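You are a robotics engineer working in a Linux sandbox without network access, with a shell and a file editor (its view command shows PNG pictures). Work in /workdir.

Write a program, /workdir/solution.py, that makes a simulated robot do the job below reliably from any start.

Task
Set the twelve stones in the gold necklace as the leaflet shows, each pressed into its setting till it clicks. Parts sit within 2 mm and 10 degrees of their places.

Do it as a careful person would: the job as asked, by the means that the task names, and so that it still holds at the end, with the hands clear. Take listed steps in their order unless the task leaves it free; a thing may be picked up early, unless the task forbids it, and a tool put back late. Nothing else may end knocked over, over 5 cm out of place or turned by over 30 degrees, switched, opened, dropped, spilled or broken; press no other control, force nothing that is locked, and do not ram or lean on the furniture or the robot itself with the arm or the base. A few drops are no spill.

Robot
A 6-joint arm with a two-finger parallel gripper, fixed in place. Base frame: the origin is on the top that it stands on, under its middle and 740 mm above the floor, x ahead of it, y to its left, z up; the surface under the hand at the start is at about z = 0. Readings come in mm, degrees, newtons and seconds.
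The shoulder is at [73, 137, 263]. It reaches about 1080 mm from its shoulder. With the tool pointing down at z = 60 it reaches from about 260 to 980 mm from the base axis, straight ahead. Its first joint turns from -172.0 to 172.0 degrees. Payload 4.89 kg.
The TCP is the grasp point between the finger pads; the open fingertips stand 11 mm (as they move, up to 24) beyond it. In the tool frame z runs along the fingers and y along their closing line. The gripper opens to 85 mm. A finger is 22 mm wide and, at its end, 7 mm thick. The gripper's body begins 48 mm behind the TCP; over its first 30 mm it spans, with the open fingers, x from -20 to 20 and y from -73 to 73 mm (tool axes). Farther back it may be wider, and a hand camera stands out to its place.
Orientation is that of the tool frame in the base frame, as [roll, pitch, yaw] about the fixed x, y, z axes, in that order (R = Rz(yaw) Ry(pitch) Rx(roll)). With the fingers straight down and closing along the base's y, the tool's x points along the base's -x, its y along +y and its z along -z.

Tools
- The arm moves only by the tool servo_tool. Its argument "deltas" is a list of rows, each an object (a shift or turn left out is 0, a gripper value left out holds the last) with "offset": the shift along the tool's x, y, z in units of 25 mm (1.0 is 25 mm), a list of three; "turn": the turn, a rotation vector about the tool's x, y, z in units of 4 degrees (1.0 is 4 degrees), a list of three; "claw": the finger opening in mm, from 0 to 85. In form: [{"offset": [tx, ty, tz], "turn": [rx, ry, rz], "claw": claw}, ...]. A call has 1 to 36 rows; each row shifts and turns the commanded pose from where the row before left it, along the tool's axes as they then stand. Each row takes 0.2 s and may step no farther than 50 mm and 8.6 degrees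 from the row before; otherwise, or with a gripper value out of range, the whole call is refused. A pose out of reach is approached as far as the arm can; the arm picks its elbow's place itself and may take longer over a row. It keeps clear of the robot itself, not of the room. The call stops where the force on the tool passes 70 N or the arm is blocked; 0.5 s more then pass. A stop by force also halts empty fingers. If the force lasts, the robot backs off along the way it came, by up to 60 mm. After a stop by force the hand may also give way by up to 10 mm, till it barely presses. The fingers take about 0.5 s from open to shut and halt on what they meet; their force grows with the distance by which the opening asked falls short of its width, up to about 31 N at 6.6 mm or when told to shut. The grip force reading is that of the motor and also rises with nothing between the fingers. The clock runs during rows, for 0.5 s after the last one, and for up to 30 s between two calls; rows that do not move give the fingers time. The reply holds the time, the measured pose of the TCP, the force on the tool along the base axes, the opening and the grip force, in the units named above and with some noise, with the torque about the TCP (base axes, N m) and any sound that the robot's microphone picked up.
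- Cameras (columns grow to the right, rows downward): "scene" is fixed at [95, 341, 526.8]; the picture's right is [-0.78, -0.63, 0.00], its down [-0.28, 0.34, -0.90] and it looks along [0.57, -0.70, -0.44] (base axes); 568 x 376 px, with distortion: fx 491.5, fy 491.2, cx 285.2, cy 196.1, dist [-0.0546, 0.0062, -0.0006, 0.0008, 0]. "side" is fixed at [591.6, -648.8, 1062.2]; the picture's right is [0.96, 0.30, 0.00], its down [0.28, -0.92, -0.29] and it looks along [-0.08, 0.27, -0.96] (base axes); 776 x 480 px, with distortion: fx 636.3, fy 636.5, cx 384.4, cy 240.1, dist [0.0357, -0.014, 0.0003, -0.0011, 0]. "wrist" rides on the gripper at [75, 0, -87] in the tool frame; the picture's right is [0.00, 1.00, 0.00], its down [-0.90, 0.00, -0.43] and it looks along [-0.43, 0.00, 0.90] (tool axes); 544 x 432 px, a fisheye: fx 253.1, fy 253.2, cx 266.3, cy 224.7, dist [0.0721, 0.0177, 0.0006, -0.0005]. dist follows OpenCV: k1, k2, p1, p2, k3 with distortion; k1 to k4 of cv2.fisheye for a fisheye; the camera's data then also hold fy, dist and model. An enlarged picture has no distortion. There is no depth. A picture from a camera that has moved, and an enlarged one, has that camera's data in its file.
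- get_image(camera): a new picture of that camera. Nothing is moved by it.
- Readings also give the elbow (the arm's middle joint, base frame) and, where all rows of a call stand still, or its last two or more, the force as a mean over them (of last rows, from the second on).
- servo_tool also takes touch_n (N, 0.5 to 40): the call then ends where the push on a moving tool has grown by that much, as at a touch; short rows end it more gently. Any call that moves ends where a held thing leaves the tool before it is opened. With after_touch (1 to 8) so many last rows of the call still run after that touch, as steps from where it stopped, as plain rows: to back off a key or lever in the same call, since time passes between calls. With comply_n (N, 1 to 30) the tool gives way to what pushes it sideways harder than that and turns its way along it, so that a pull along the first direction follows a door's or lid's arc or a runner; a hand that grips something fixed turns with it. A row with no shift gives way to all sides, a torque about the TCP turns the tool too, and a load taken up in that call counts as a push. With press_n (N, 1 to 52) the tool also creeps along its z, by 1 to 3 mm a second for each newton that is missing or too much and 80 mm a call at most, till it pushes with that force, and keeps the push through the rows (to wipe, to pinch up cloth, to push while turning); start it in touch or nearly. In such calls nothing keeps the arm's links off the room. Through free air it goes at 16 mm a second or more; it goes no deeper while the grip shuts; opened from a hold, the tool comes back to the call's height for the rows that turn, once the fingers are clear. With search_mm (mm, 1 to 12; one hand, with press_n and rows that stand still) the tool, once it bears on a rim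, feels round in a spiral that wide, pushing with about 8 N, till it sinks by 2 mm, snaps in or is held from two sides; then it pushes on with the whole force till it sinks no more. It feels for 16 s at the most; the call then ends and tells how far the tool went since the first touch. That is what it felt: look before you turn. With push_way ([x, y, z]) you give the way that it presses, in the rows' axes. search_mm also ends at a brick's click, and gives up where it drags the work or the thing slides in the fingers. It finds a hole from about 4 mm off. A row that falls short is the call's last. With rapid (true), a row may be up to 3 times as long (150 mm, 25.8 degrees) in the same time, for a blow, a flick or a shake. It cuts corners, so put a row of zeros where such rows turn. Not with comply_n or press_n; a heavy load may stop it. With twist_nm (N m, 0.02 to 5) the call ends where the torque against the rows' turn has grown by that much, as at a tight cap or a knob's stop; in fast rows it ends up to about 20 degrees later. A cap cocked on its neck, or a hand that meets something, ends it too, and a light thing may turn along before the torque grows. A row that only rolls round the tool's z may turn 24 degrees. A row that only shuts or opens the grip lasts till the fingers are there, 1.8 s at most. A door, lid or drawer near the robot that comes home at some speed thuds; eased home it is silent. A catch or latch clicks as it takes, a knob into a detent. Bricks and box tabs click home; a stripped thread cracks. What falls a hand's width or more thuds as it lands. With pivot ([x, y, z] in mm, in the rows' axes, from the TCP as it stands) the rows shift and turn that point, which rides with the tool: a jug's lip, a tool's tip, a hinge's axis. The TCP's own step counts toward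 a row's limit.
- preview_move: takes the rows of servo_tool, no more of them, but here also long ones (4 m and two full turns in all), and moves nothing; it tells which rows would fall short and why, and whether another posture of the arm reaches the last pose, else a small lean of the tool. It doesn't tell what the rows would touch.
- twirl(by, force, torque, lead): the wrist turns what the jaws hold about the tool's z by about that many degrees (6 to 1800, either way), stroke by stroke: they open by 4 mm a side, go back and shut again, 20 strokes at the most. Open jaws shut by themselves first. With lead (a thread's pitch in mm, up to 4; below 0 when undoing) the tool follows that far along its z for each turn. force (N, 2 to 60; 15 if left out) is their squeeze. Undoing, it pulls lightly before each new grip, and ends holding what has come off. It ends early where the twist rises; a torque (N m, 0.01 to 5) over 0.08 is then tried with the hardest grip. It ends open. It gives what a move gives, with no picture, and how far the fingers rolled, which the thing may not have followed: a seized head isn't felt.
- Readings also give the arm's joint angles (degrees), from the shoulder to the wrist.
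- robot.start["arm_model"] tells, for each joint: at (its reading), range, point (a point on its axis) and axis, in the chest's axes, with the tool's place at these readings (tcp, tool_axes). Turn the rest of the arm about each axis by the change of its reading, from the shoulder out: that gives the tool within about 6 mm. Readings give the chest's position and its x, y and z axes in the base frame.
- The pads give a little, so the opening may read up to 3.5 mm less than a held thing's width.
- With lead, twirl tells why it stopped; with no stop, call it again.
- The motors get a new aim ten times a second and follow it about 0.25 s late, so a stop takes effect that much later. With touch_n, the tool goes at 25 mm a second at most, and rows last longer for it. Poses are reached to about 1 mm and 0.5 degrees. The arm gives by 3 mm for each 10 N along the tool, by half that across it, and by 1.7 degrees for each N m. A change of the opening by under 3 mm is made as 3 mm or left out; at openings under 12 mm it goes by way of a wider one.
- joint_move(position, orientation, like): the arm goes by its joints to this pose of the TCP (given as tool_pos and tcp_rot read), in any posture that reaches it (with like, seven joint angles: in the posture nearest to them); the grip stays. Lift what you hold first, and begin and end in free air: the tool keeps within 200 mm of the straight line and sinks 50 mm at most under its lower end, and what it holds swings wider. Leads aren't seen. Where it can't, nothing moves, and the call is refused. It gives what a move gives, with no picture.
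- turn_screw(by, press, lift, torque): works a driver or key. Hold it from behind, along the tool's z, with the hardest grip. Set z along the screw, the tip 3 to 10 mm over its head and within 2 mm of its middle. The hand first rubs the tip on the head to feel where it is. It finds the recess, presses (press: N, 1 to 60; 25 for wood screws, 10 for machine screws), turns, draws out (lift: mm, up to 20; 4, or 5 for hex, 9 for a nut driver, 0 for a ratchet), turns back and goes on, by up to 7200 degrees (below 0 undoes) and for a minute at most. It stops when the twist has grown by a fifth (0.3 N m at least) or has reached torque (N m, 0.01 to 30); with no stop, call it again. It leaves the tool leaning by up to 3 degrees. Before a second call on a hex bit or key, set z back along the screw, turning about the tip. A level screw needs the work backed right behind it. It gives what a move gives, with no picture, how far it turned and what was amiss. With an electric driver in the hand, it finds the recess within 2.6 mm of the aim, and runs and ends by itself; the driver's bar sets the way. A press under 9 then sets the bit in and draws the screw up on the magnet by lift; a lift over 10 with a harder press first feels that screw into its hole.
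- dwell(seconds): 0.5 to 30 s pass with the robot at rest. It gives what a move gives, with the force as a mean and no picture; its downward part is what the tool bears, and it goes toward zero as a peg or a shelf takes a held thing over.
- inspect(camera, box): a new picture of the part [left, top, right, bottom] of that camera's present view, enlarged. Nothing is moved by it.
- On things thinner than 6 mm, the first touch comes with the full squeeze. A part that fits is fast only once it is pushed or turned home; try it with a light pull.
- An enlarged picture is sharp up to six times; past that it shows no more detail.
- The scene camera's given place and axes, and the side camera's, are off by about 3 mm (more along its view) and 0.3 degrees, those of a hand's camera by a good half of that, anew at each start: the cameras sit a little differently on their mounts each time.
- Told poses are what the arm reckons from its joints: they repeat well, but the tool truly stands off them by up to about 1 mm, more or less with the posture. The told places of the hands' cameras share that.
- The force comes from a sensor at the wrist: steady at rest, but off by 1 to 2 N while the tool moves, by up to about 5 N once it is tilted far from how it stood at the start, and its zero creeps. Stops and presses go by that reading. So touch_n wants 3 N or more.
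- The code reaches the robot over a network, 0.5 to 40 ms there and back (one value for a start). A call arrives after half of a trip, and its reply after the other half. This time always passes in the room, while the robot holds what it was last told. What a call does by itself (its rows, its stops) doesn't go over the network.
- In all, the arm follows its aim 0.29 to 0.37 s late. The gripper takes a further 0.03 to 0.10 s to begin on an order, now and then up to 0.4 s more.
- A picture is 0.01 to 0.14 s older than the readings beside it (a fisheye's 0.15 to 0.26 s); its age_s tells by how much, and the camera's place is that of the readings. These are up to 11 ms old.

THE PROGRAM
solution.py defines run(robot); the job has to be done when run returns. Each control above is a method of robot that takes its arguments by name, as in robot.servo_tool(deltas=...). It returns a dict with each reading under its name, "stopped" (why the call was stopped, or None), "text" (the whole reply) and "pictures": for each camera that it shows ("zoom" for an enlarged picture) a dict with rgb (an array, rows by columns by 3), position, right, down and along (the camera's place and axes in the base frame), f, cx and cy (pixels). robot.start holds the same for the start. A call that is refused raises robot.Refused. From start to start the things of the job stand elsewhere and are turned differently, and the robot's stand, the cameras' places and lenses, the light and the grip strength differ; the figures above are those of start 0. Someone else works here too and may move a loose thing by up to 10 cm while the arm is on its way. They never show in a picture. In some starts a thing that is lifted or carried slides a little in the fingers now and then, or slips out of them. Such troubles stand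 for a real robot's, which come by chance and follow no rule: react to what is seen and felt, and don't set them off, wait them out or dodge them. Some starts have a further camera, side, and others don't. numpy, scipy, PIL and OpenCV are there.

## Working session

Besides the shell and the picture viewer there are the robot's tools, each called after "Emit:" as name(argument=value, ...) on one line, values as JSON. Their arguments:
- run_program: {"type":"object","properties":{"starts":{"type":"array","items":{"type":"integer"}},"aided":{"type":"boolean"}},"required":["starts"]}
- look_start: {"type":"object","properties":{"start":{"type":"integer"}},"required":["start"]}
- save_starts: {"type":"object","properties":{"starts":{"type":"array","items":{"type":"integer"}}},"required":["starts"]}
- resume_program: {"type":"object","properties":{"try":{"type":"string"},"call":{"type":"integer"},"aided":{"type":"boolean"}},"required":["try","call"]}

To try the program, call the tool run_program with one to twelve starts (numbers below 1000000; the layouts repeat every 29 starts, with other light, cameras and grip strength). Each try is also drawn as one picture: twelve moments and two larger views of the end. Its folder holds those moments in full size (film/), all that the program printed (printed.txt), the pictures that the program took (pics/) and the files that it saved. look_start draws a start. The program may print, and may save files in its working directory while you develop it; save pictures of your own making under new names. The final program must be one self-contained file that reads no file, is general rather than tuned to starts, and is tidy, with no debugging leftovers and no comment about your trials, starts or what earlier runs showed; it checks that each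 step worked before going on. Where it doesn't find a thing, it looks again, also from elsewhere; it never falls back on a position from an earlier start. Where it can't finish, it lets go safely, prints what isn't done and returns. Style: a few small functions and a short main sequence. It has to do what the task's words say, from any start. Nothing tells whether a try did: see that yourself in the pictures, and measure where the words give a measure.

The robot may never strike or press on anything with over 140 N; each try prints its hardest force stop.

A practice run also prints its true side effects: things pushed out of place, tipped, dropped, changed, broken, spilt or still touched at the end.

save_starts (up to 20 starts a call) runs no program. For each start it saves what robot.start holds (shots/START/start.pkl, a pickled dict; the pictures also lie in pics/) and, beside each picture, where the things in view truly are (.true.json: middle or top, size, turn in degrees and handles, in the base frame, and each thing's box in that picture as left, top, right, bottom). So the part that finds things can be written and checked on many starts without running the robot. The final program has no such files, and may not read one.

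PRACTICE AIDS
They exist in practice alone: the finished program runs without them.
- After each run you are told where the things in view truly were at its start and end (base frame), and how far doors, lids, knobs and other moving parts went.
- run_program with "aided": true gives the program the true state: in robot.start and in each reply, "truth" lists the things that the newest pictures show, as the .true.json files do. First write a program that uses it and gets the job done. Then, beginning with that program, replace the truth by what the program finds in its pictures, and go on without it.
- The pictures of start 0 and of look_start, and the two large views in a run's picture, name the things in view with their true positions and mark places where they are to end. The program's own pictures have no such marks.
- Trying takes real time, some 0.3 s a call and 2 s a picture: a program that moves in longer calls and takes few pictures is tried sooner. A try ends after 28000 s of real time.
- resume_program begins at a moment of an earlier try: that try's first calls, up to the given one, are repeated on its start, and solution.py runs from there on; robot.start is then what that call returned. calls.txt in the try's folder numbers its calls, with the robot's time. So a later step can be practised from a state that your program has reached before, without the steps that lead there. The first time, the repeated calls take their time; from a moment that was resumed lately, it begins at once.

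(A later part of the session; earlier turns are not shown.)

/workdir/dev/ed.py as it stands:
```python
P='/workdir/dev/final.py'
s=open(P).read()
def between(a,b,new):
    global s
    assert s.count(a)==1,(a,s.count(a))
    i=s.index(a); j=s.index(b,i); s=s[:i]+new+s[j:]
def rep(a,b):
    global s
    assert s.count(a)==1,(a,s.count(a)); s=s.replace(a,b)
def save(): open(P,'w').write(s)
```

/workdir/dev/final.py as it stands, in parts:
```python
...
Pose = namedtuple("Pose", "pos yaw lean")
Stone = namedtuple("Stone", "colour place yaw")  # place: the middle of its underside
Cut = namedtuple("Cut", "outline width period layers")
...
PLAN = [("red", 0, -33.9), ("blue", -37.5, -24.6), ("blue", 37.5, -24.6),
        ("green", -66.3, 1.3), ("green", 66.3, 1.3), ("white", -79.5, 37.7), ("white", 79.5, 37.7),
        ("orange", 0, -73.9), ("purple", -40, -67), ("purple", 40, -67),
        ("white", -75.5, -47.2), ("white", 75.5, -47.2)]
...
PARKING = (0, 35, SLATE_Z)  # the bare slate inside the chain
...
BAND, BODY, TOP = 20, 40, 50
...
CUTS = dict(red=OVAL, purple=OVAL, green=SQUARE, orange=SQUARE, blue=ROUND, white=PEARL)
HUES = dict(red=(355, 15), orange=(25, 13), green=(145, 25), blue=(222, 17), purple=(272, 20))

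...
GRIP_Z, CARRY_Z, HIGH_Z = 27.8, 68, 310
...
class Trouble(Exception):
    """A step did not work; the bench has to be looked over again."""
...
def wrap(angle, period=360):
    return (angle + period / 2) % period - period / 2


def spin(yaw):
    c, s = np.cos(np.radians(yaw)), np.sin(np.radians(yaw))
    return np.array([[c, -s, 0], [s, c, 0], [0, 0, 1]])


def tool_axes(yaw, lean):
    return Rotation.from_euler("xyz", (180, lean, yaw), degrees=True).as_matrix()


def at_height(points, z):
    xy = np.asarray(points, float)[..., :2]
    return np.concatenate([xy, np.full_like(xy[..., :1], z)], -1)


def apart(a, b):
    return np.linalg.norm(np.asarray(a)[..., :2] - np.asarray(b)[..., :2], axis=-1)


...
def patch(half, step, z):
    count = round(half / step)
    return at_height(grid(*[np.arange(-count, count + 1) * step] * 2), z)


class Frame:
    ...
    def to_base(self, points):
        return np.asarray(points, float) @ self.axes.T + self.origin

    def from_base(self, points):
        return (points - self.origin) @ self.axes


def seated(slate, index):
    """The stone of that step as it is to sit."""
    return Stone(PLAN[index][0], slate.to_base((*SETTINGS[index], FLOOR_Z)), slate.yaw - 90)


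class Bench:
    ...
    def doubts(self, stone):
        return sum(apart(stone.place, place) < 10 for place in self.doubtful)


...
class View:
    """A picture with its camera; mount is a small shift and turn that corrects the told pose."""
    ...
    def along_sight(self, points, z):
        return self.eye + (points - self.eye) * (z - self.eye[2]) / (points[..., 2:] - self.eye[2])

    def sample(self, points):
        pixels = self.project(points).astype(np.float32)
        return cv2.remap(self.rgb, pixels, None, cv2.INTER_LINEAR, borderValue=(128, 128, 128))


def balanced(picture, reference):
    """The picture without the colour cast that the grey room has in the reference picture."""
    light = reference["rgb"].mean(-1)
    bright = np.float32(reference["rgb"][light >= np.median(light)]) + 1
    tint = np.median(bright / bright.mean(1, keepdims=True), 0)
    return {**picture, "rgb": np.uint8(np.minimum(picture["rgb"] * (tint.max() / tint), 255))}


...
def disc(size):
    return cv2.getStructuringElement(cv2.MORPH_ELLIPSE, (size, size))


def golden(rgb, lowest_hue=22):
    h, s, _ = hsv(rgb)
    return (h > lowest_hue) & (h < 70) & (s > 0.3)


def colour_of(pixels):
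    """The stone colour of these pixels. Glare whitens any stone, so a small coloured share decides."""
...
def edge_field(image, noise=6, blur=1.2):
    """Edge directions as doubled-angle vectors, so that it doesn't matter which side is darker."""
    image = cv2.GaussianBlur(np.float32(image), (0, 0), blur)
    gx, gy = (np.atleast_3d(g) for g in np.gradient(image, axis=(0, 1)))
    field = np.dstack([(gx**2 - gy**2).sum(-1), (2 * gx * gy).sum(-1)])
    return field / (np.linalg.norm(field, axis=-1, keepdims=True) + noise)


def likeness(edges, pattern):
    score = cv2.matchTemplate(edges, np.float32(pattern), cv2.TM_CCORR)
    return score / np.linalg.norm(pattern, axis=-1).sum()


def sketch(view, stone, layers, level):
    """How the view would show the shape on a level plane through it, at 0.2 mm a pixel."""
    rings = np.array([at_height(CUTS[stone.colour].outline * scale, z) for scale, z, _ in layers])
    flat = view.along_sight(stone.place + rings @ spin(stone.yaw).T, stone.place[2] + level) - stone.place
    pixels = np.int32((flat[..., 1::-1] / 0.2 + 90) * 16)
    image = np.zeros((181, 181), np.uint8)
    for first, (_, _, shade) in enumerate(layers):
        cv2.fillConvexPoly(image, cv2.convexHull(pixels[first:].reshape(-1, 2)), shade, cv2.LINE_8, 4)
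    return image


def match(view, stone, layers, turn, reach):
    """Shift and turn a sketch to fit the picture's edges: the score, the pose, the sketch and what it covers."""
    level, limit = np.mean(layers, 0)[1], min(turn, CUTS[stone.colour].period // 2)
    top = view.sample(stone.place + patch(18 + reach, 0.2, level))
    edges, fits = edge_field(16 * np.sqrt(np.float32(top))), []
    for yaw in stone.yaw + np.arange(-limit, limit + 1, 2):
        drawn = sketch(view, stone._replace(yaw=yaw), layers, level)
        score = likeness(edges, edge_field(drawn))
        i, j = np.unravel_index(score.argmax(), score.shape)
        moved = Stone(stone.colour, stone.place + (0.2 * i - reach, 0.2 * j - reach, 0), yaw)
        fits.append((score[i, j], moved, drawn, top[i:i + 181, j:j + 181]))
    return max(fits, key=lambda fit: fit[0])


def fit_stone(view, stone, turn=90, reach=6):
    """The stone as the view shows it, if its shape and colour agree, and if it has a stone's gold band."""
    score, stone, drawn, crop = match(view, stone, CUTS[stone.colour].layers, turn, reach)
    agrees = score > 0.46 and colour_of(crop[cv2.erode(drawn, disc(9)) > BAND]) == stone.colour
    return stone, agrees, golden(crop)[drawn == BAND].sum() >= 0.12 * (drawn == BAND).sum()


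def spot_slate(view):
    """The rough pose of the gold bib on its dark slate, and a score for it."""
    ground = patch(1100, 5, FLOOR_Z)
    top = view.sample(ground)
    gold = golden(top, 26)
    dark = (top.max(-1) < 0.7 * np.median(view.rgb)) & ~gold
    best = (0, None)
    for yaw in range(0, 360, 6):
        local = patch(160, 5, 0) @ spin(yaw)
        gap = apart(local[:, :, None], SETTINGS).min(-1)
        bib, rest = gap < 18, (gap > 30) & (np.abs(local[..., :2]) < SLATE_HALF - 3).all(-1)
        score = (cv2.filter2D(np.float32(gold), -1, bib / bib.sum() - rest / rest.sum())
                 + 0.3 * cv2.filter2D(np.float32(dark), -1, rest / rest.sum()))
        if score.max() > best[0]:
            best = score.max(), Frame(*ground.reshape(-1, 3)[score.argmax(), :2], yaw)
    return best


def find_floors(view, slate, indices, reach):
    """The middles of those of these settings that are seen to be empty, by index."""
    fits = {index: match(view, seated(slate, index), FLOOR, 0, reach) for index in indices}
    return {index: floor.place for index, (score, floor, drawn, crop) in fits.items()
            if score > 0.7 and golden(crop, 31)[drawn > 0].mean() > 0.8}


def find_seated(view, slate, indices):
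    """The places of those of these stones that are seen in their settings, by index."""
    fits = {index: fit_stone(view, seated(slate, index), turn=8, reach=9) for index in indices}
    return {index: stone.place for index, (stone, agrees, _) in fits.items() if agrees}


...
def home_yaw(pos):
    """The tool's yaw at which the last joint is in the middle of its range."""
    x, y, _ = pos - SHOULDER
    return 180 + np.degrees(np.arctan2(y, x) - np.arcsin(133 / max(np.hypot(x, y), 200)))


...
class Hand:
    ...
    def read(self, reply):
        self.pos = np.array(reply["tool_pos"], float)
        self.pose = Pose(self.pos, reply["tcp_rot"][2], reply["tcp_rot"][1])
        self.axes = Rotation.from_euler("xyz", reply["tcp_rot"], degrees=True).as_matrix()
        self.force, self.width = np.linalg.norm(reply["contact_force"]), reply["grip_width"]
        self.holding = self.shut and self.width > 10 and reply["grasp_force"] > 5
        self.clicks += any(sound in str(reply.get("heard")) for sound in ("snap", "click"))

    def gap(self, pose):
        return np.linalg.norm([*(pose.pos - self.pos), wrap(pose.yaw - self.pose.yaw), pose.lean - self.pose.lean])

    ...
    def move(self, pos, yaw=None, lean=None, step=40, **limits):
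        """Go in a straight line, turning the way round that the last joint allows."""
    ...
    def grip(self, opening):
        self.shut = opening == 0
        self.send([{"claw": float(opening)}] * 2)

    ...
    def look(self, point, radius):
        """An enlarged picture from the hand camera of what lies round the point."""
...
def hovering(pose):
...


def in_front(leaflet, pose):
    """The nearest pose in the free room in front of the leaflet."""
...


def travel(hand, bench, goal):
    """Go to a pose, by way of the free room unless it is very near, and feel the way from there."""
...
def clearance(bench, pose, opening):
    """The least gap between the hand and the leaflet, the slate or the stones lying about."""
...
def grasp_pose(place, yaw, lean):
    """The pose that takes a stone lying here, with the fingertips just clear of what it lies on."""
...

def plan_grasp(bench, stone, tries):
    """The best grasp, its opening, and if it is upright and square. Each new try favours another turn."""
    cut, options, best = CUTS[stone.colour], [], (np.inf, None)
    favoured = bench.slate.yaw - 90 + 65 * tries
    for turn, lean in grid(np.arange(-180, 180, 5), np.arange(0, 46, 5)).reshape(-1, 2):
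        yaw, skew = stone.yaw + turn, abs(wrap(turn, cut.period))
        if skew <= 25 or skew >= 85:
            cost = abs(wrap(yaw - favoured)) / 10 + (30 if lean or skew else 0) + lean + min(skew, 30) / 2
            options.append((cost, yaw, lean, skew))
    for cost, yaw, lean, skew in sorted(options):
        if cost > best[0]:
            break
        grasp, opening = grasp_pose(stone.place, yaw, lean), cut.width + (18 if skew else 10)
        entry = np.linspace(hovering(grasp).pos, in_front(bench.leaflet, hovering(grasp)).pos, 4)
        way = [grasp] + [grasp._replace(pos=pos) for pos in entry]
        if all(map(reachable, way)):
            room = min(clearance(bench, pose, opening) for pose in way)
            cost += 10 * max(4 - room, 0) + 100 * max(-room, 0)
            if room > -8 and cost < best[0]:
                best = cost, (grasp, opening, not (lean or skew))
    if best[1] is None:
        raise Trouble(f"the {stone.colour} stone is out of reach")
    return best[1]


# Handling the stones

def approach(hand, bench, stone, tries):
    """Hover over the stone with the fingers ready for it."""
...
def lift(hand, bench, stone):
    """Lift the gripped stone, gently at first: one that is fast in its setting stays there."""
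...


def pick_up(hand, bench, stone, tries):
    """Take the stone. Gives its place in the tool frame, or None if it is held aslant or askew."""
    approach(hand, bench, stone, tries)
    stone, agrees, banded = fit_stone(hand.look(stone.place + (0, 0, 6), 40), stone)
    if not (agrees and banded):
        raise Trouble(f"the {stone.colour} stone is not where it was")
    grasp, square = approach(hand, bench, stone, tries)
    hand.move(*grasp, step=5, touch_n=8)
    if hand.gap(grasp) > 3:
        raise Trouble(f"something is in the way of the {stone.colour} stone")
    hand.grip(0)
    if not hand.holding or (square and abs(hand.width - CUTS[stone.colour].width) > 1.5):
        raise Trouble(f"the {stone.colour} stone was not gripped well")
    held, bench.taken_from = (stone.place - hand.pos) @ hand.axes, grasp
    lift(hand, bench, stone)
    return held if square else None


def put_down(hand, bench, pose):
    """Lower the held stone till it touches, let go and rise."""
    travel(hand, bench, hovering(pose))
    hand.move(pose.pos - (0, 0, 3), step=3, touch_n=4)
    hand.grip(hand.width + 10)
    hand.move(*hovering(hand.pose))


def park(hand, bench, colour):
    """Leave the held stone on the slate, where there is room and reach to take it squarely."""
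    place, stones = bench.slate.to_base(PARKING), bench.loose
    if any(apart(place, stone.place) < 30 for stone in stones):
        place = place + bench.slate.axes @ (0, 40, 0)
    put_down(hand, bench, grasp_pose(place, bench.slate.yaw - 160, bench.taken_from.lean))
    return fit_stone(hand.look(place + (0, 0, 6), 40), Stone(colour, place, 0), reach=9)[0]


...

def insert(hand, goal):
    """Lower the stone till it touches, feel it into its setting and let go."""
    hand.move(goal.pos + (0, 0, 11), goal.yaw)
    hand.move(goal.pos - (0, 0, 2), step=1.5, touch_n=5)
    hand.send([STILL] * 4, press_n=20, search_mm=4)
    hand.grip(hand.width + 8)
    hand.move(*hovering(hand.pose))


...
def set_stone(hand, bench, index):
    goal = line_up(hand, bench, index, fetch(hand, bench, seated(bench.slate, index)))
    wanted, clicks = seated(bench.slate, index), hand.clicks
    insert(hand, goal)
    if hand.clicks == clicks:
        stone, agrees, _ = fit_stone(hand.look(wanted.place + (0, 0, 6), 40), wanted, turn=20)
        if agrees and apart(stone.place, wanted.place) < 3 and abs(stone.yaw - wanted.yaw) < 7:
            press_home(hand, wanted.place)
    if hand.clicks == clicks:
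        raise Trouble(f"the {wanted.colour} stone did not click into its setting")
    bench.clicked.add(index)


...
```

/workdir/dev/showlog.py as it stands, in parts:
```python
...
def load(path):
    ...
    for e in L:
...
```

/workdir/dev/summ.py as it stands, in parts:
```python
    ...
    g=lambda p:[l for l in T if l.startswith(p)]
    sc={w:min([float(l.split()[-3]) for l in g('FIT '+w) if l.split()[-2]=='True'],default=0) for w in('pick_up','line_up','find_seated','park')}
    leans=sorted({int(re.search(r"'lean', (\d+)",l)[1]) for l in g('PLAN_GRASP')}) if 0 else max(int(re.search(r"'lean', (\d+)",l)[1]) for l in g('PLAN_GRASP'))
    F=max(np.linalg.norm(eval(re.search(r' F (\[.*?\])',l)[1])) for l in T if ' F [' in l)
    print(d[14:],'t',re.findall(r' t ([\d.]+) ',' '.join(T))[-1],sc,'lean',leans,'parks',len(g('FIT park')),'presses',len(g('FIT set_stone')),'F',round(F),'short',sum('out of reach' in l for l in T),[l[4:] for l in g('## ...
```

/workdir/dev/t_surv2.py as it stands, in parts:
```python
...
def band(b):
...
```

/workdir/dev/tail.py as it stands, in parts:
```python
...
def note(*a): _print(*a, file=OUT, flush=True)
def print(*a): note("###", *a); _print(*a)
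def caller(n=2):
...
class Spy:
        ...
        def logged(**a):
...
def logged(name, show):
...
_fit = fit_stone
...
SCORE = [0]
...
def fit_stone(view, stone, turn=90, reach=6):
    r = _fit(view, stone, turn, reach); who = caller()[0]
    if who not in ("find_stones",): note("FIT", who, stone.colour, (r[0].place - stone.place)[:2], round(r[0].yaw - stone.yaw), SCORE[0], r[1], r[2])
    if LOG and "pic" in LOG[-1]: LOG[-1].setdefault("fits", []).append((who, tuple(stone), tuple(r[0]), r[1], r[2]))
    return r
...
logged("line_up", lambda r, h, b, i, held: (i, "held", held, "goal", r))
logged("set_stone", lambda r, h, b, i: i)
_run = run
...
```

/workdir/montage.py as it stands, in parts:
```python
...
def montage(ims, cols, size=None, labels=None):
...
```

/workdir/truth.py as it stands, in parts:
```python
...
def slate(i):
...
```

```bash
cd /workdir && grep -H "^DROP" runs/018*/dev.txt | cut -c1-420; for n in 88 87; do echo == $n; grep -E "PLAN_GRASP|FIT pick_up|FIT line_up|###|pick_up<fetch|grip<pick_up" runs/018_start$n/dev.txt | sed -n 1,32p | cut -c1-190; done
```

```text
runs/018_start65/dev.txt:DROP 0 0.23 [('oval red stone', [-300.0, 50.0, 6.0], {'size': [15.0, 23.0, 13.0], 'tilt': 0})]
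runs/018_start65/dev.txt:DROP 3 0.65 [('square green stone', [-180.0, -74.0, 6.0], {'size': [17.0, 17.0, 13.0], 'tilt': 0}), ('square green stone', [184.0, 7.0, 6.0], {'size': [17.0, 17.0, 13.0], 'tilt': 0})]
runs/018_start65/dev.txt:DROP 6 0.55 [('white pearl button', [-80.0, 38.0, 24.0], {'size': [18.0, 18.0, 13.0], 'tilt': 0}), ('white pearl button', [160.0, 100.0, 6.0], {'size': [18.0, 18.0, 13.0], 'tilt': 0}), ('white pearl button', [258.0, 167.0, 6.0], {'size': [18.0, 18.0, 13.0], 'tilt': 0}), ('white pearl button', [189.0, -184.0, 6.0], {'size': [18.0, 18.0, 13.0], 'tilt': 0})]
runs/018_start65/dev.txt:DROP 8 0.85 [('oval purple stone', [-260.0, 163.0, 6.0], {'size': [15.0, 23.0, 13.0], 'tilt': 0}), ('oval purple stone', [-16.0, -219.0, 6.0], {'size': [15.0, 23.0, 13.0], 'tilt': 0})]
runs/018_start77/dev.txt:DROP 0 0.51 [('oval red stone', [-255.0, -43.0, 6.0], {'size': [15.0, 23.0, 13.0], 'tilt': 0})]
runs/018_start77/dev.txt:DROP 3 0.99 [('square green stone', [-136.0, -30.0, 6.0], {'size': [17.0, 17.0, 13.0], 'tilt': 0}), ('square green stone', [188.0, 111.0, 6.0], {'size': [17.0, 17.0, 13.0], 'tilt': 0})]
runs/018_start77/dev.txt:DROP 6 0.64 [('white pearl button', [-79.0, 36.0, 24.0], {'size': [18.0, 18.0, 13.0], 'tilt': 0}), ('white pearl button', [304.0, 18.0, 6.0], {'size': [18.0, 18.0, 13.0], 'tilt': 0}), ('white pearl button', [141.0, -89.0, 6.0], {'size': [18.0, 18.0, 13.0], 'tilt': 0}), ('white pearl button', [274.0, -164.0, 6.0], {'size': [18.0, 18.0, 13.0], 'tilt': 0})]
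runs/018_start77/dev.txt:DROP 8 0.62 [('oval purple stone', [-206.0, 154.0, 6.0], {'size': [15.0, 23.0, 13.0], 'tilt': 0}), ('oval purple stone', [-203.0, 15.0, 7.0], {'size': [15.0, 23.0, 13.0], 'tilt': 131})]
runs/018_start87/dev.txt:DROP 0 0.41 [('oval red stone', [-191.0, -3.0, 7.0], {'size': [15.0, 23.0, 13.0], 'tilt': 90})]
runs/018_start88/dev.txt:DROP 0 0.63 [('oval red stone', [-125.0, -14.0, 6.0], {'size': [15.0, 23.0, 13.0], 'tilt': 0})]
== 88
PLAN_GRASP ('red', array([-191.9,   -1.8,    0. ]), 'turn', -1, 'lean', 0, True, 'room', 22.9) cpu 0.0
FIT pick_up red [1.  0.4] -4 0.73 True True
PLAN_GRASP ('red', array([-191.5,   -0.8,    0. ]), 'turn', -5, 'lean', 0, True, 'room', 22.8) cpu 0.0
   pick_up<fetch<set_stone t 64.9 [ 502.7 -118.9   28.3] -140 0 F [0.1, 0.0, 0.8] w 25.2 0.0   
   grip<pick_up<fetch t 66.1 [ 502.7 -118.9   28.3] -140 0 F [-0.2, 0.2, 1.0] w 14.8 36.4   
   lift<pick_up<fetch t 67.9 [ 502.7 -118.9   36.2] -140 0 F [-0.1, -0.2, -0.2] w 14.8 36.8   
   lift<pick_up<fetch t 69.1 [ 502.  -118.7   68.1] -140 0 F [-0.1, 0.0, 0.2] w 14.8 37.1   
### With 0 stones set: injected drop
PLAN_GRASP ('red', array([-123.9,  -13.3,    0. ]), 'turn', -92, 'lean', 45, False, 'room', -2.4) cpu 0.6
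FIT pick_up red [ 1.4 -2.8] 0 0.89 True True
PLAN_GRASP ('red', array([-120.9,  -14.3,    0. ]), 'turn', -92, 'lean', 45, False, 'room', -2.4) cpu 0.6
   pick_up<fetch<set_stone t 131.2 [ 534.  -170.9   33.1] 133 45 F [1.8, 0.5, 1.3] w 33.2 0.0 stopped in row 10: the force on the tool changed by as much   
### With 0 stones set: something is in the way of the red stone
PLAN_GRASP ('red', array([-124.6,  -14. ,    0. ]), 'turn', -88, 'lean', 45, False, 'room', -2.4) cpu 0.5
FIT pick_up red [ 2.4 -1.8] -4 0.89 True True
PLAN_GRASP ('red', array([-121.7,  -13.5,    0. ]), 'turn', -92, 'lean', 45, False, 'room', -2.4) cpu 0.5
   pick_up<fetch<set_stone t 192.6 [ 533.  -169.    30.7] 133 45 F [1.4, 0.8, 1.6] w 33.2 0.2 stopped in row 11: the force on the tool changed by as much   
### With 0 stones set: something is in the way of the red stone
PLAN_GRASP ('red', array([-124.4,  -14.2,    0. ]), 'turn', -98, 'lean', 45, False, 'room', -2.4) cpu 0.5
FIT pick_up red [ 2.4 -1.8] -2 0.88 True True
PLAN_GRASP ('red', array([-121.4,  -13.7,    0. ]), 'turn', -90, 'lean', 45, False, 'room', -2.4) cpu 0.5
   pick_up<fetch<set_stone t 254.2 [ 534.7 -169.8   32.3] 135 46 F [1.7, 0.0, 0.7] w 32.4 0.0 stopped in row 10: the force on the tool changed by as much   
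### With 0 stones set: something is in the way of the red stone
PLAN_GRASP ('red', array([-124.1,  -13. ,    0. ]), 'turn', -102, 'lean', 45, False, 'room', -2.4) cpu 0.5
FIT pick_up red [ 0.4 -2. ] 2 0.87 True True
PLAN_GRASP ('red', array([-122.4,  -14.1,    0. ]), 'turn', -95, 'lean', 45, False, 'room', -2.4) cpu 0.5
   pick_up<fetch<set_stone t 316.0 [ 533.3 -168.8   32. ] 130 45 F [1.1, 0.9, 1.0] w 33.6 0.1 stopped in row 10: the force on the tool changed by as much   
### With 0 stones set: something is in the way of the red stone
PLAN_GRASP ('red', array([-124.4,  -14.9,    0. ]), 'turn', -91, 'lean', 45, False, 'room', -2.3) cpu 0.4
FIT pick_up red [ 1.8 -1. ] -6 0.89 True True
PLAN_GRASP ('red', array([-122.4,  -14.3,    0. ]), 'turn', -97, 'lean', 45, False, 'room', -2.4) cpu 0.4
   pick_up<fetch<set_stone t 375.1 [ 534.2 -168.6   33.3] 128 45 F [1.3, 0.7, 0.7] w 33.2 0.1 stopped in row 10: the force on the tool changed by as much   
== 87
PLAN_GRASP ('red', array([-168.1,  -63.4,    0. ]), 'turn', -73, 'lean', 0, True, 'room', 16.8) cpu 0.0
FIT pick_up red [0.8 0. ] 0 0.79 True True
PLAN_GRASP ('red', array([-167.5,  -62.8,    0. ]), 'turn', -73, 'lean', 0, True, 'room', 17.1) cpu 0.0
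   pick_up<fetch<set_stone t 65.0 [ 473.1 -251.8   28.1] 152 0 F [-0.1, -0.3, 0.8] w 25.1 0.1   
   grip<pick_up<fetch t 66.3 [ 473.1 -251.8   28.2] 152 0 F [0.1, -0.5, 0.4] w 14.9 42.6   
   lift<pick_up<fetch t 68.4 [ 473.1 -251.8   35.5] 152 0 F [-0.4, 0.1, -0.6] w 14.9 42.7   
   lift<pick_up<fetch t 69.7 [ 473.2 -251.9   68.7] 152 0 F [-0.3, 0.0, -0.8] w 14.9 42.8   
### With 0 stones set: injected drop
PLAN_GRASP ('red', array([-189.9,   -5.8,    0. ]), 'turn', -37, 'lean', 0, True, 'room', 15.1) cpu 0.0
FIT pick_up red [1.  0.8] 6 0.41 False False
### With 0 stones set: the red stone is not where it was
PLAN_GRASP ('red', array([-188.7,   -5.9,    0. ]), 'turn', 147, 'lean', 0, True, 'room', 14.7) cpu 0.0
FIT pick_up red [-0.8  1.6] -8 0.48 True True
PLAN_GRASP ('red', array([-190.4,   -5.3,    0. ]), 'turn', 139, 'lean', 0, True, 'room', 12.7) cpu 0.0
   pick_up<fetch<set_stone t 189.3 [ 497.  -196.5   28.1] 4 0 F [0.1, -1.0, 0.9] w 25.1 0.0   
   grip<pick_up<fetch t 190.6 [ 497.  -196.6   28.2] 4 0 F [-0.3, -1.4, 0.4] w 12.7 42.9   
### With 0 stones set: the red stone was not gripped well
PLAN_GRASP ('red', array([-189.7,   -7.2,    0. ]), 'turn', 141, 'lean', 0, True, 'room', 13.2) cpu 0.0
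FIT pick_up red [ 0.4 -0.4] -6 0.48 True True
PLAN_GRASP ('red', array([-189.1,   -7.2,    0. ]), 'turn', 135, 'lean', 0, True, 'room', 12.4) cpu 0.0
   pick_up<fetch<set_stone t 259.4 [ 496.9 -198.6   27.7] 0 0 F [0.6, -0.4, -0.8] w 25.7 0.0   
   grip<pick_up<fetch t 260.7 [ 496.9 -198.6   27.7] 0 0 F [-0.1, -0.5, 0.0] w 12.7 43.2   
### With 0 stones set: the red stone was not gripped well
PLAN_GRASP ('red', array([-186. ,   -9.8,    0. ]), 'turn', 135, 'lean', 0, True, 'room', 13.8) cpu 0.0
FIT pick_up red [-1.4  1.6] -4 0.5 True True
PLAN_GRASP ('red', array([-188.1,   -9.6,    0. ]), 'turn', 131, 'lean', 0, True, 'room', 10.5) cpu 0.0
   pick_up<fetch<set_stone t 329.2 [ 495.3 -201.2   27.7] -4 0 F [0.1, -0.7, 0.9] w 24.3 0.1   
   grip<pick_up<fetch t 330.5 [ 495.3 -201.2   27.7] -4 0 F [-0.2, -0.6, 0.6] w 12.7 42.6   
### With 0 stones set: the red stone was not gripped well
PLAN_GRASP ('red', array([-184.9,  -13.1,    0. ]), 'turn', -47, 'lean', 0, True, 'room', 12.7) cpu 0.0
FIT pick_up red [0.4 2.6] 10 0.45 False False
### With 0 stones set: the red stone is not where it was
```

```bash
cd /workdir && python3 - <<'EOF'
import sys; sys.path[:0]=['/workdir','/workdir/dev']
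import cv2,numpy as np
from showlog import load
from montage import montage
ims=[];lab=[]
for n,sel in ((88,slice(1,4)),(87,slice(1,10)),(77,slice(-14,-2))):
    L=load(f'runs/018_start{n}/log.pkl')
    E=[(i,e) for i,e in enumerate(L) if e['tag'] in('pick_up','line_up') and 'fits' in e][sel]
    for i,e in E: ims.append(e['pic']['rgb'][...,::-1]); lab.append(f"{n} {i} {e['tag']}")
cv2.imwrite('tmp/m.png',montage(ims,6,(220,220),lab))
EOF
```

```text
(no output)
```

View /workdir/tmp/m.png

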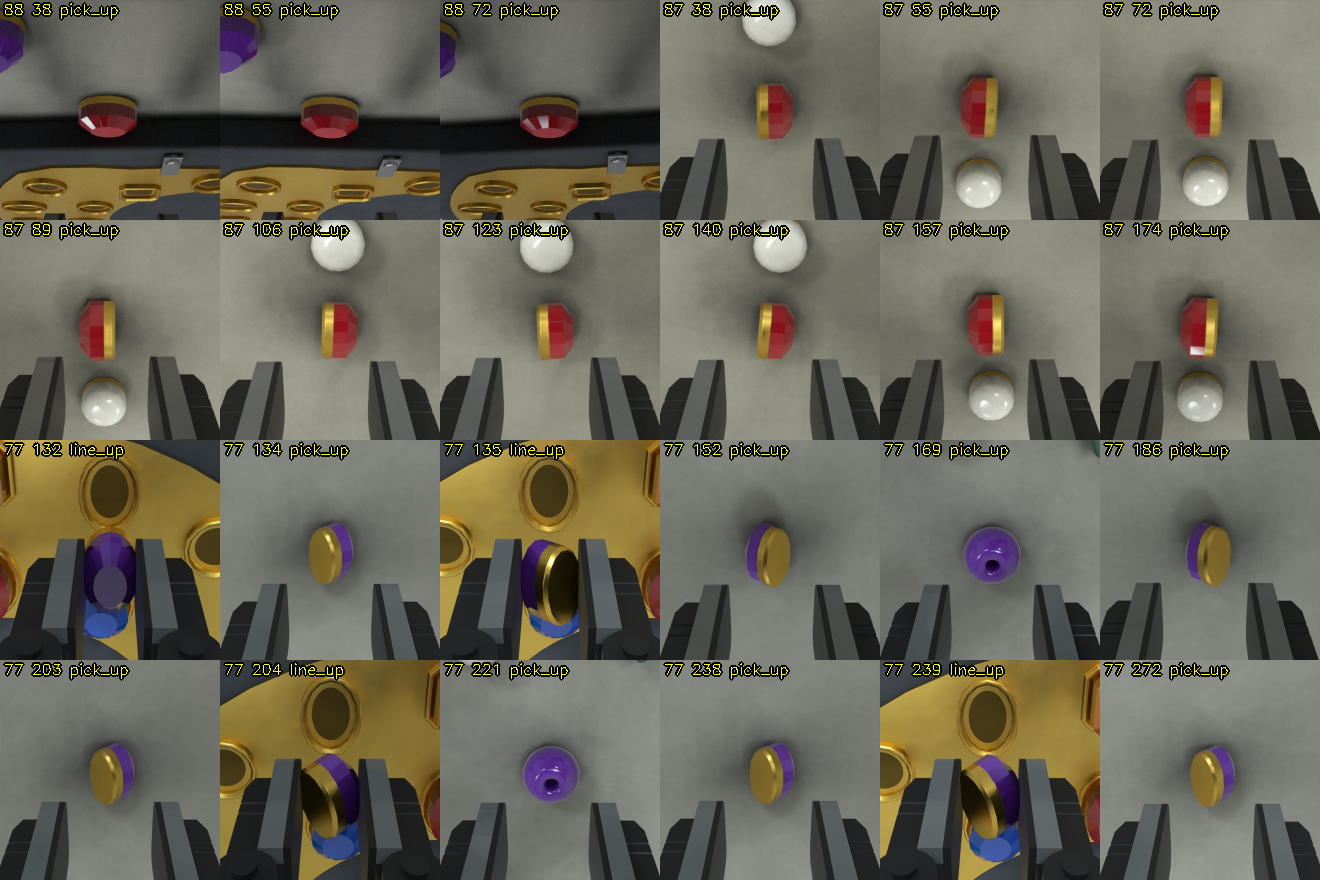

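```bash
cd /workdir/dev && cp final.py final_v2.py && cat > e18.py <<'EOF'
from ed import *
rep('''Stone = namedtuple("Stone", "colour place yaw")  # place: the middle of its underside''',
    '''Stone = namedtuple("Stone", "colour place yaw tilt", defaults=[0])  # place: under its middle''')
rep('''HUES = dict(''','''TIPPED = (90, 131)  # the tilts at which a fallen stone can rest: on its side and on a facet
HUES = dict(''')
between('def sketch(view','''

def spot_slate''','''def sketch(view, stone, layers, level):
    """How the view would show the shape on a level plane through it, at 0.2 mm a pixel."""
    rings = np.array([at_height(CUTS[stone.colour].outline * scale, z) for scale, z, _ in layers])
    rings = rings @ Rotation.from_euler("xz", (stone.tilt, stone.yaw), degrees=True).as_matrix().T
    rings += stone.place - (*rings.mean((0, 1))[:2], rings[..., 2].min())
    flat = view.along_sight(rings, stone.place[2] + level) - stone.place
    pixels = np.int32((flat[..., 1::-1] / 0.2 + 90) * 16)
    image = np.zeros((181, 181), np.uint8)
    for k in np.argsort(-np.linalg.norm(rings.mean(1) - view.eye, axis=1)):
        cv2.fillConvexPoly(image, cv2.convexHull(pixels[k:k + 2].reshape(-1, 2)), layers[k][2], cv2.LINE_8, 4)
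    return image


def match(view, stone, layers, turn, reach):
    """Shift and turn a sketch to fit the picture's edges: the score, the pose, the sketch and what it covers."""
    level, limit = np.mean(layers, 0)[1], turn if stone.tilt else min(turn, CUTS[stone.colour].period // 2)
    top = view.sample(stone.place + patch(18 + reach, 0.2, level))
    edges, fits = edge_field(16 * np.sqrt(np.float32(top))), []
    for yaw in stone.yaw + np.arange(-limit, limit + 1, 2):
        drawn = sketch(view, stone._replace(yaw=yaw), layers, level)
        score = likeness(edges, edge_field(drawn))
        i, j = np.unravel_index(score.argmax(), score.shape)
        moved = stone._replace(place=stone.place + (0.2 * i - reach, 0.2 * j - reach, 0), yaw=yaw)
        fits.append((score[i, j], moved, drawn, top[i:i + 181, j:j + 181]))
    return max(fits, key=lambda fit: fit[0])


def fit_stone(view, stone, turn=180, reach=6, band=0):
    """The stone as the view shows it, and a score; this is 0 for the wrong colour or too little of a gold band."""
    score, stone, drawn, crop = match(view, stone, CUTS[stone.colour].layers, turn, reach)
    coloured = colour_of(crop[(cv2.erode(drawn, disc(9)) > BAND) | (drawn == drawn.max())]) == stone.colour
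    banded = golden(crop)[drawn == BAND].sum() >= band * (drawn == BAND).sum()
    return stone, score * (coloured and banded)


def examine(view, stone):
    """How a loose stone lies, upright or tipped over. Its gold band tells it from a bead."""
    fits = [fit_stone(view, stone._replace(tilt=0), reach=10, band=0.12)]
    if fits[0][1] < 0.68:
        fits += [fit_stone(view, stone._replace(tilt=tilt), reach=10, band=0.5) for tilt in TIPPED]
    stone, score = max(fits, key=lambda fit: fit[1])
    if score < 0.5:
        raise Trouble(f"the {stone.colour} stone is not where it was")
    return stone
''')
rep('''for index, (stone, agrees, _) in fits.items() if agrees}''','''for index, (stone, score) in fits.items() if score > 0.46}''')
between('def plan_grasp(','''

# Handling the stones''','''def grasp_options(stone, favoured):
    """Ways to take the stone, as cost, yaw, lean, offset along the pads and skew; one that is tipped has one yaw."""
    stances = [(lean, 0) for lean in range(0, 46, 5)] + [(0, -7), (0, 7)]
    for turn in [90] if stone.tilt else range(-180, 180, 5):
        yaw, skew = stone.yaw + turn, 90 if stone.tilt else abs(wrap(turn, CUTS[stone.colour].period))
        for lean, offset in stances:
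            if skew in (0, 90) or (not offset and not 25 < skew < 85):
                awkward = lean + 6 * abs(offset) + min(skew, 30) / 2
                yield abs(wrap(yaw - favoured)) / 10 + awkward + (30 if awkward else 0), yaw, lean, offset, skew


def plan_grasp(bench, stone, tries):
    """The best grasp, its opening, and if it is upright and square. Each new try favours another turn."""
    best = (np.inf, None)
    for cost, yaw, lean, offset, skew in sorted(grasp_options(stone, bench.slate.yaw - 90 + 65 * tries)):
        if cost > best[0]:
            break
        grasp = grasp_pose(stone.place + spin(yaw) @ (offset, 0, 0), yaw, lean)
        opening = CUTS[stone.colour].width + (18 if skew else 10)
        entry = np.linspace(hovering(grasp).pos, in_front(bench.leaflet, hovering(grasp)).pos, 4)
        way = [grasp] + [grasp._replace(pos=pos) for pos in entry]
        if all(map(reachable, way)):
            room = min(clearance(bench, pose, opening) for pose in way)
            cost += 10 * max(4 - room, 0) + 100 * max(-room, 0)
            if room > -8 and cost < best[0]:
                best = cost, (grasp, opening, not (lean or offset or skew))
    if best[1] is None:
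        raise Trouble(f"the {stone.colour} stone is out of reach")
    return best[1]
''')
between('def pick_up(','''

def put_down''','''def pick_up(hand, bench, stone, tries):
    """Take the stone. Gives it as it lay, and its place in the tool frame if it is held upright and square."""
    approach(hand, bench, stone, tries)
    stone = examine(hand.look(stone.place + (0, 0, 6), 40), stone)
    grasp, square = approach(hand, bench, stone, tries)
    hand.move(*grasp, step=5, touch_n=8)
    if hand.gap(grasp) > 3:
        raise Trouble(f"something is in the way of the {stone.colour} stone")
    hand.grip(0)
    if not hand.holding or (square and abs(hand.width - CUTS[stone.colour].width) > 1.5):
        raise Trouble(f"the {stone.colour} stone was not gripped well")
    held, bench.taken_from = (stone.place - hand.pos) @ hand.axes, grasp
    lift(hand, bench, stone)
    return stone, held if square else None
''')
between('def park(','''

def insert''','''def park(hand, bench, stone):
    """Leave the held stone on the slate, where there is room to take it squarely. A tipped one is turned up."""
    place, yaw = bench.slate.to_base(PARKING), bench.slate.yaw - 160
    if any(apart(place, other.place) < 30 for other in bench.loose):
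        place = place + bench.slate.axes @ (0, 40, 0)
    put_down(hand, bench, grasp_pose(place, yaw, 45 if stone.tilt else bench.taken_from.lean))
    return Stone(stone.colour, place, stone.yaw + yaw - bench.taken_from.yaw)


def line_up(hand, bench, index, held):
    """Carry the stone to its setting. One picture of both gives the pose for seating it, or None if it has slid."""
    wanted = seated(bench.slate, index)
    beside = wanted.place - tool_axes(wanted.yaw, 0) @ (held + (10, 0, 0))
    travel(hand, bench, hovering(Pose(beside, wanted.yaw, 0)))
    if not hand.holding:
        raise Trouble(f"the {wanted.colour} stone has slipped out of the fingers")
    view = hand.look(hand.pos + hand.axes @ (3, 0, 28), 30)
    expected = Stone(wanted.colour, hand.pos + hand.axes @ held, hand.pose.yaw)
    stone, score = fit_stone(view, expected, turn=12)
    floor = find_floors(view, bench.slate, [index], 7).get(index)
    if floor is None:
        raise Trouble(f"the {wanted.colour} stone's setting is not where it was")
    bench.slate.origin = bench.slate.origin + floor - wanted.place
    if score < 0.46 or apart(stone.place, expected.place) > 3:
        return None
    turn = wrap(wanted.yaw - stone.yaw)
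    return Pose(floor + spin(turn) @ (hand.pos - stone.place), hand.pose.yaw + turn, 0)


def fetch(hand, bench, index):
    """Bring the likeliest stone over this setting; while it isn't held true, park it and take it anew."""
    wanted = seated(bench.slate, index)
    stones = [stone for stone in bench.loose if stone.colour == wanted.colour]
    if not stones:
        raise Trouble(f"no {wanted.colour} stone was found")
    stone = min(stones, key=lambda stone: (bench.doubts(stone), apart(stone.place, wanted.place)))
    tries = bench.doubts(stone)
    bench.doubtful.append(stone.place)
    bench.loose = [other for other in bench.loose if other is not stone]
    for _ in range(5):
        stone, held = pick_up(hand, bench, stone, tries)
        goal = None if held is None else line_up(hand, bench, index, held)
        if goal:
            return goal
        stone = park(hand, bench, stone)
    raise Trouble(f"the {stone.colour} stone could not be taken squarely")
''')
rep("goal = line_up(hand, bench, index, fetch(hand, bench, seated(bench.slate, index)))","goal = fetch(hand, bench, index)")
rep('''        stone, agrees, _ = fit_stone(hand.look(wanted.place + (0, 0, 6), 40), wanted, turn=20)
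        if agrees and apart''','''        stone, score = fit_stone(hand.look(wanted.place + (0, 0, 6), 40), wanted, turn=20)
        if score > 0.46 and apart''')
save()
EOF
python3 e18.py && python3 - <<'EOF'
s=open('tail.py').read()
s=s.replace('''def fit_stone(view, stone, turn=90, reach=6):
    r = _fit(view, stone, turn, reach); who = caller()[0]''','''def fit_stone(view, stone, turn=180, reach=6, band=0):
    r = _fit(view, stone, turn, reach, band); who = caller()[0]''')
s=s.replace('''round(r[0].yaw - stone.yaw), SCORE[0], r[1], r[2])''','''round(r[0].yaw - stone.yaw), SCORE[0], r[1] > 0, stone.tilt)''')
s=s.replace('''tuple(r[0]), r[1], r[2]))''','''tuple(r[0]), r[1]))''')
s=s.replace('''logged("set_stone"''','''logged("park", lambda r, h, b, s: (s.colour, s.tilt))
logged("examine", lambda r, v, s: (r.colour, "tilt", r.tilt, round(r.yaw)))
logged("set_stone"''')
open('tail.py','w').write(s)
s=open('summ.py').read()
s=s.replace("for w in('pick_up','line_up','find_seated','park')","for w in('examine','line_up','find_seated')").replace("len(g('FIT park'))","len(g('PARK'))").replace("if l.split()[-2]=='True'","if l.split()[-2]=='True' and l.split()[-1]=='0'")
open('summ.py','w').write(s)
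EOF
cd .. && cat > dev/t_tip.py <<'EOF'
import sys,glob; sys.path[:0]=['/workdir','/workdir/dev']
from final import *; from showlog import load
import time
np.set_printoptions(suppress=True,precision=2,linewidth=200)
for f in sorted(glob.glob(f'runs/{sys.argv[1]}*/log.pkl')):
    L=load(f); ref={'rgb':cv2.imread(f[:-7]+'pics/000_wrist.png')[...,::-1]}; up=[]
    for i,e in enumerate(L):
        if e['tag']!='pick_up' or 'fits' not in e or not e['truth']: continue
        st=Stone(*e['fits'][0][1]); t=min(e['truth'],key=lambda t:apart(t['centre'],st.place))
        if apart(t['centre'],st.place)>10: continue
        v=View(balanced(e['pic'],ref),e['mount']); t0=time.time()
        if t.get('tilt',0)<5 and 'bead' not in t['name']:
            s,sc=fit_stone(v,st._replace(tilt=0),reach=10,band=0.12); up.append((sc,apart(s.place,t['centre']))); continue
        R=[fit_stone(v,st._replace(tilt=k),reach=10,band=0.5 if k else 0.12) for k in (0,)+TIPPED]
        print(f[5:17],i,t['name'],t.get('tilt'),round(t['yaw']),[(round(float(sc),2),round(wrap(s.yaw)),round(float(apart(s.place,t['centre'])),1)) for s,sc in R],round(time.time()-t0,1))
    if up: print(f,'upright',len(up),np.min(up,0)[0].round(2),np.max(up,0)[1].round(1))
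EOF
python3 dev/t_tip.py 018
```

```text
runs/018_start65/log.pkl upright 18 0.74 1.2
018_start77/ 113 oval purple stone 131 18 [(0.5, -72, 2.6), (0.0, 118, 3.0), (0.73, -60, 0.5)] 4.7
018_start77/ 134 oval purple stone 131 18 [(0.51, -72, 2.1), (0.0, 120, 2.6), (0.72, -62, 0.3)] 4.9
018_start77/ 152 oval purple stone 131 18 [(0.0, -72, 4.1), (0.0, 112, 2.5), (0.79, -64, 0.7)] 4.3
018_start77/ 169 purple round bead 0 64 [(0.0, -10, 0.8), (0.0, 0, 1.2), (0.0, 100, 1.5)] 5.4
018_start77/ 186 oval purple stone 131 18 [(0.47, -56, 0.8), (0.0, 110, 2.3), (0.78, -64, 1.0)] 4.7
018_start77/ 203 oval purple stone 131 18 [(0.49, -74, 1.9), (0.0, 118, 2.3), (0.72, -60, 0.5)] 4.3
018_start77/ 221 purple round bead 0 64 [(0.0, -100, 1.1), (0.0, 50, 1.6), (0.0, 96, 1.7)] 3.9
018_start77/ 238 oval purple stone 131 17 [(0.51, -76, 1.5), (0.0, 120, 2.1), (0.73, -62, 0.8)] 3.7
018_start77/ 272 oval purple stone 131 17 [(0.5, -76, 1.3), (0.0, 116, 1.9), (0.72, -62, 0.9)] 3.7
018_start77/ 290 oval purple stone 131 15 [(0.46, -56, 1.2), (0.0, 124, 3.5), (0.79, -68, 0.9)] 4.1
runs/018_start77/log.pkl upright 14 0.74 2.0
018_start87/ 38 oval red stone 90 -171 [(0.0, 14, 1.9), (0.64, -172, 1.9), (0.0, 20, 4.8)] 4.0
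018_start87/ 55 oval red stone 90 -171 [(0.48, 4, 2.3), (0.76, -170, 0.9), (0.0, 178, 1.7)] 3.8
018_start87/ 72 oval red stone 90 -175 [(0.48, 0, 1.5), (0.77, -174, 0.2), (0.0, 176, 1.9)] 3.9
018_start87/ 89 oval red stone 90 -180 [(0.5, -4, 2.1), (0.77, -180, 0.9), (0.0, -176, 0.7)] 3.9
018_start87/ 106 oval red stone 90 176 [(0.0, 8, 1.8), (0.62, 174, 1.0), (0.0, 8, 3.8)] 4.3
018_start87/ 123 oval red stone 90 176 [(0.0, 4, 2.2), (0.64, 176, 1.6), (0.0, 156, 0.7)] 3.8
018_start87/ 140 oval red stone 90 176 [(0.0, 6, 1.5), (0.65, 176, 1.1), (0.0, 8, 3.5)] 4.1
018_start87/ 157 oval red stone 90 176 [(0.51, -8, 2.2), (0.77, 176, 0.8), (0.0, -180, 0.6)] 4.4
018_start87/ 174 oval red stone 90 173 [(0.0, -18, 2.3), (0.75, 172, 1.4), (0.0, -180, 1.6)] 3.9
018_start87/ 191 oval red stone 90 173 [(0.0, -4, 1.7), (0.63, 172, 1.3), (0.0, 16, 2.2)] 4.7
018_start87/ 208 oval red stone 90 173 [(0.0, -4, 2.2), (0.67, 172, 1.9), (0.0, 168, 1.9)] 3.9
018_start87/ 225 oval red stone 90 173 [(0.0, -4, 2.0), (0.67, 172, 1.9), (0.0, 172, 3.2)] 3.9
018_start87/ 242 oval red stone 90 173 [(0.0, -2, 1.9), (0.64, 170, 1.1), (0.0, 162, 1.3)] 3.9
018_start87/ 259 oval red stone 90 173 [(0.0, -20, 2.1), (0.76, 172, 1.1), (0.0, 174, 1.2)] 3.8
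runs/018_start87/log.pkl upright 1 0.79 0.9
runs/018_start88/log.pkl upright 15 0.73 3.7
```

```bash
cd /workdir/dev && cat > drop.py <<'EOF'


# ---------------------------------------------------------------- dev: let a carried stone fall, to try the recovery
_line_up, DROPPED = line_up, set()
def line_up(hand, bench, index, held):
    rng = np.random.default_rng(int(abs(hand.pos[0]) * 10))
    if index in DROPPED or index not in (0, 1, 3, 5, 7):
        return _line_up(hand, bench, index, held)
    DROPPED.add(index)
    hand.move(*in_front(bench.leaflet, hand.pose))
    spot = bench.slate.to_base((rng.uniform(-100, 100), rng.uniform(-170, -135), CARRY_Z))
    hand.move(spot, home_yaw(spot) + 90, 0)
    hand.move(at_height(spot, 50), lean=-rng.uniform(60, 72))
    hand.grip(hand.width + 6)
    hand.move(at_height(spot, 90), lean=0)
    r = hand.robot.get_image(camera="wrist")
    note("DROP", index, [(t["name"], bench.slate.from_base(np.array(t["centre"])).round().tolist(), t.get("tilt")) for t in r["truth"] if PLAN[index][0] in t["name"] and apart(t["centre"], spot) < 80])
    raise Trouble("injected drop")
EOF
cat final.py tail.py drop.py > ../solution.py
```

```text
(no output)
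```

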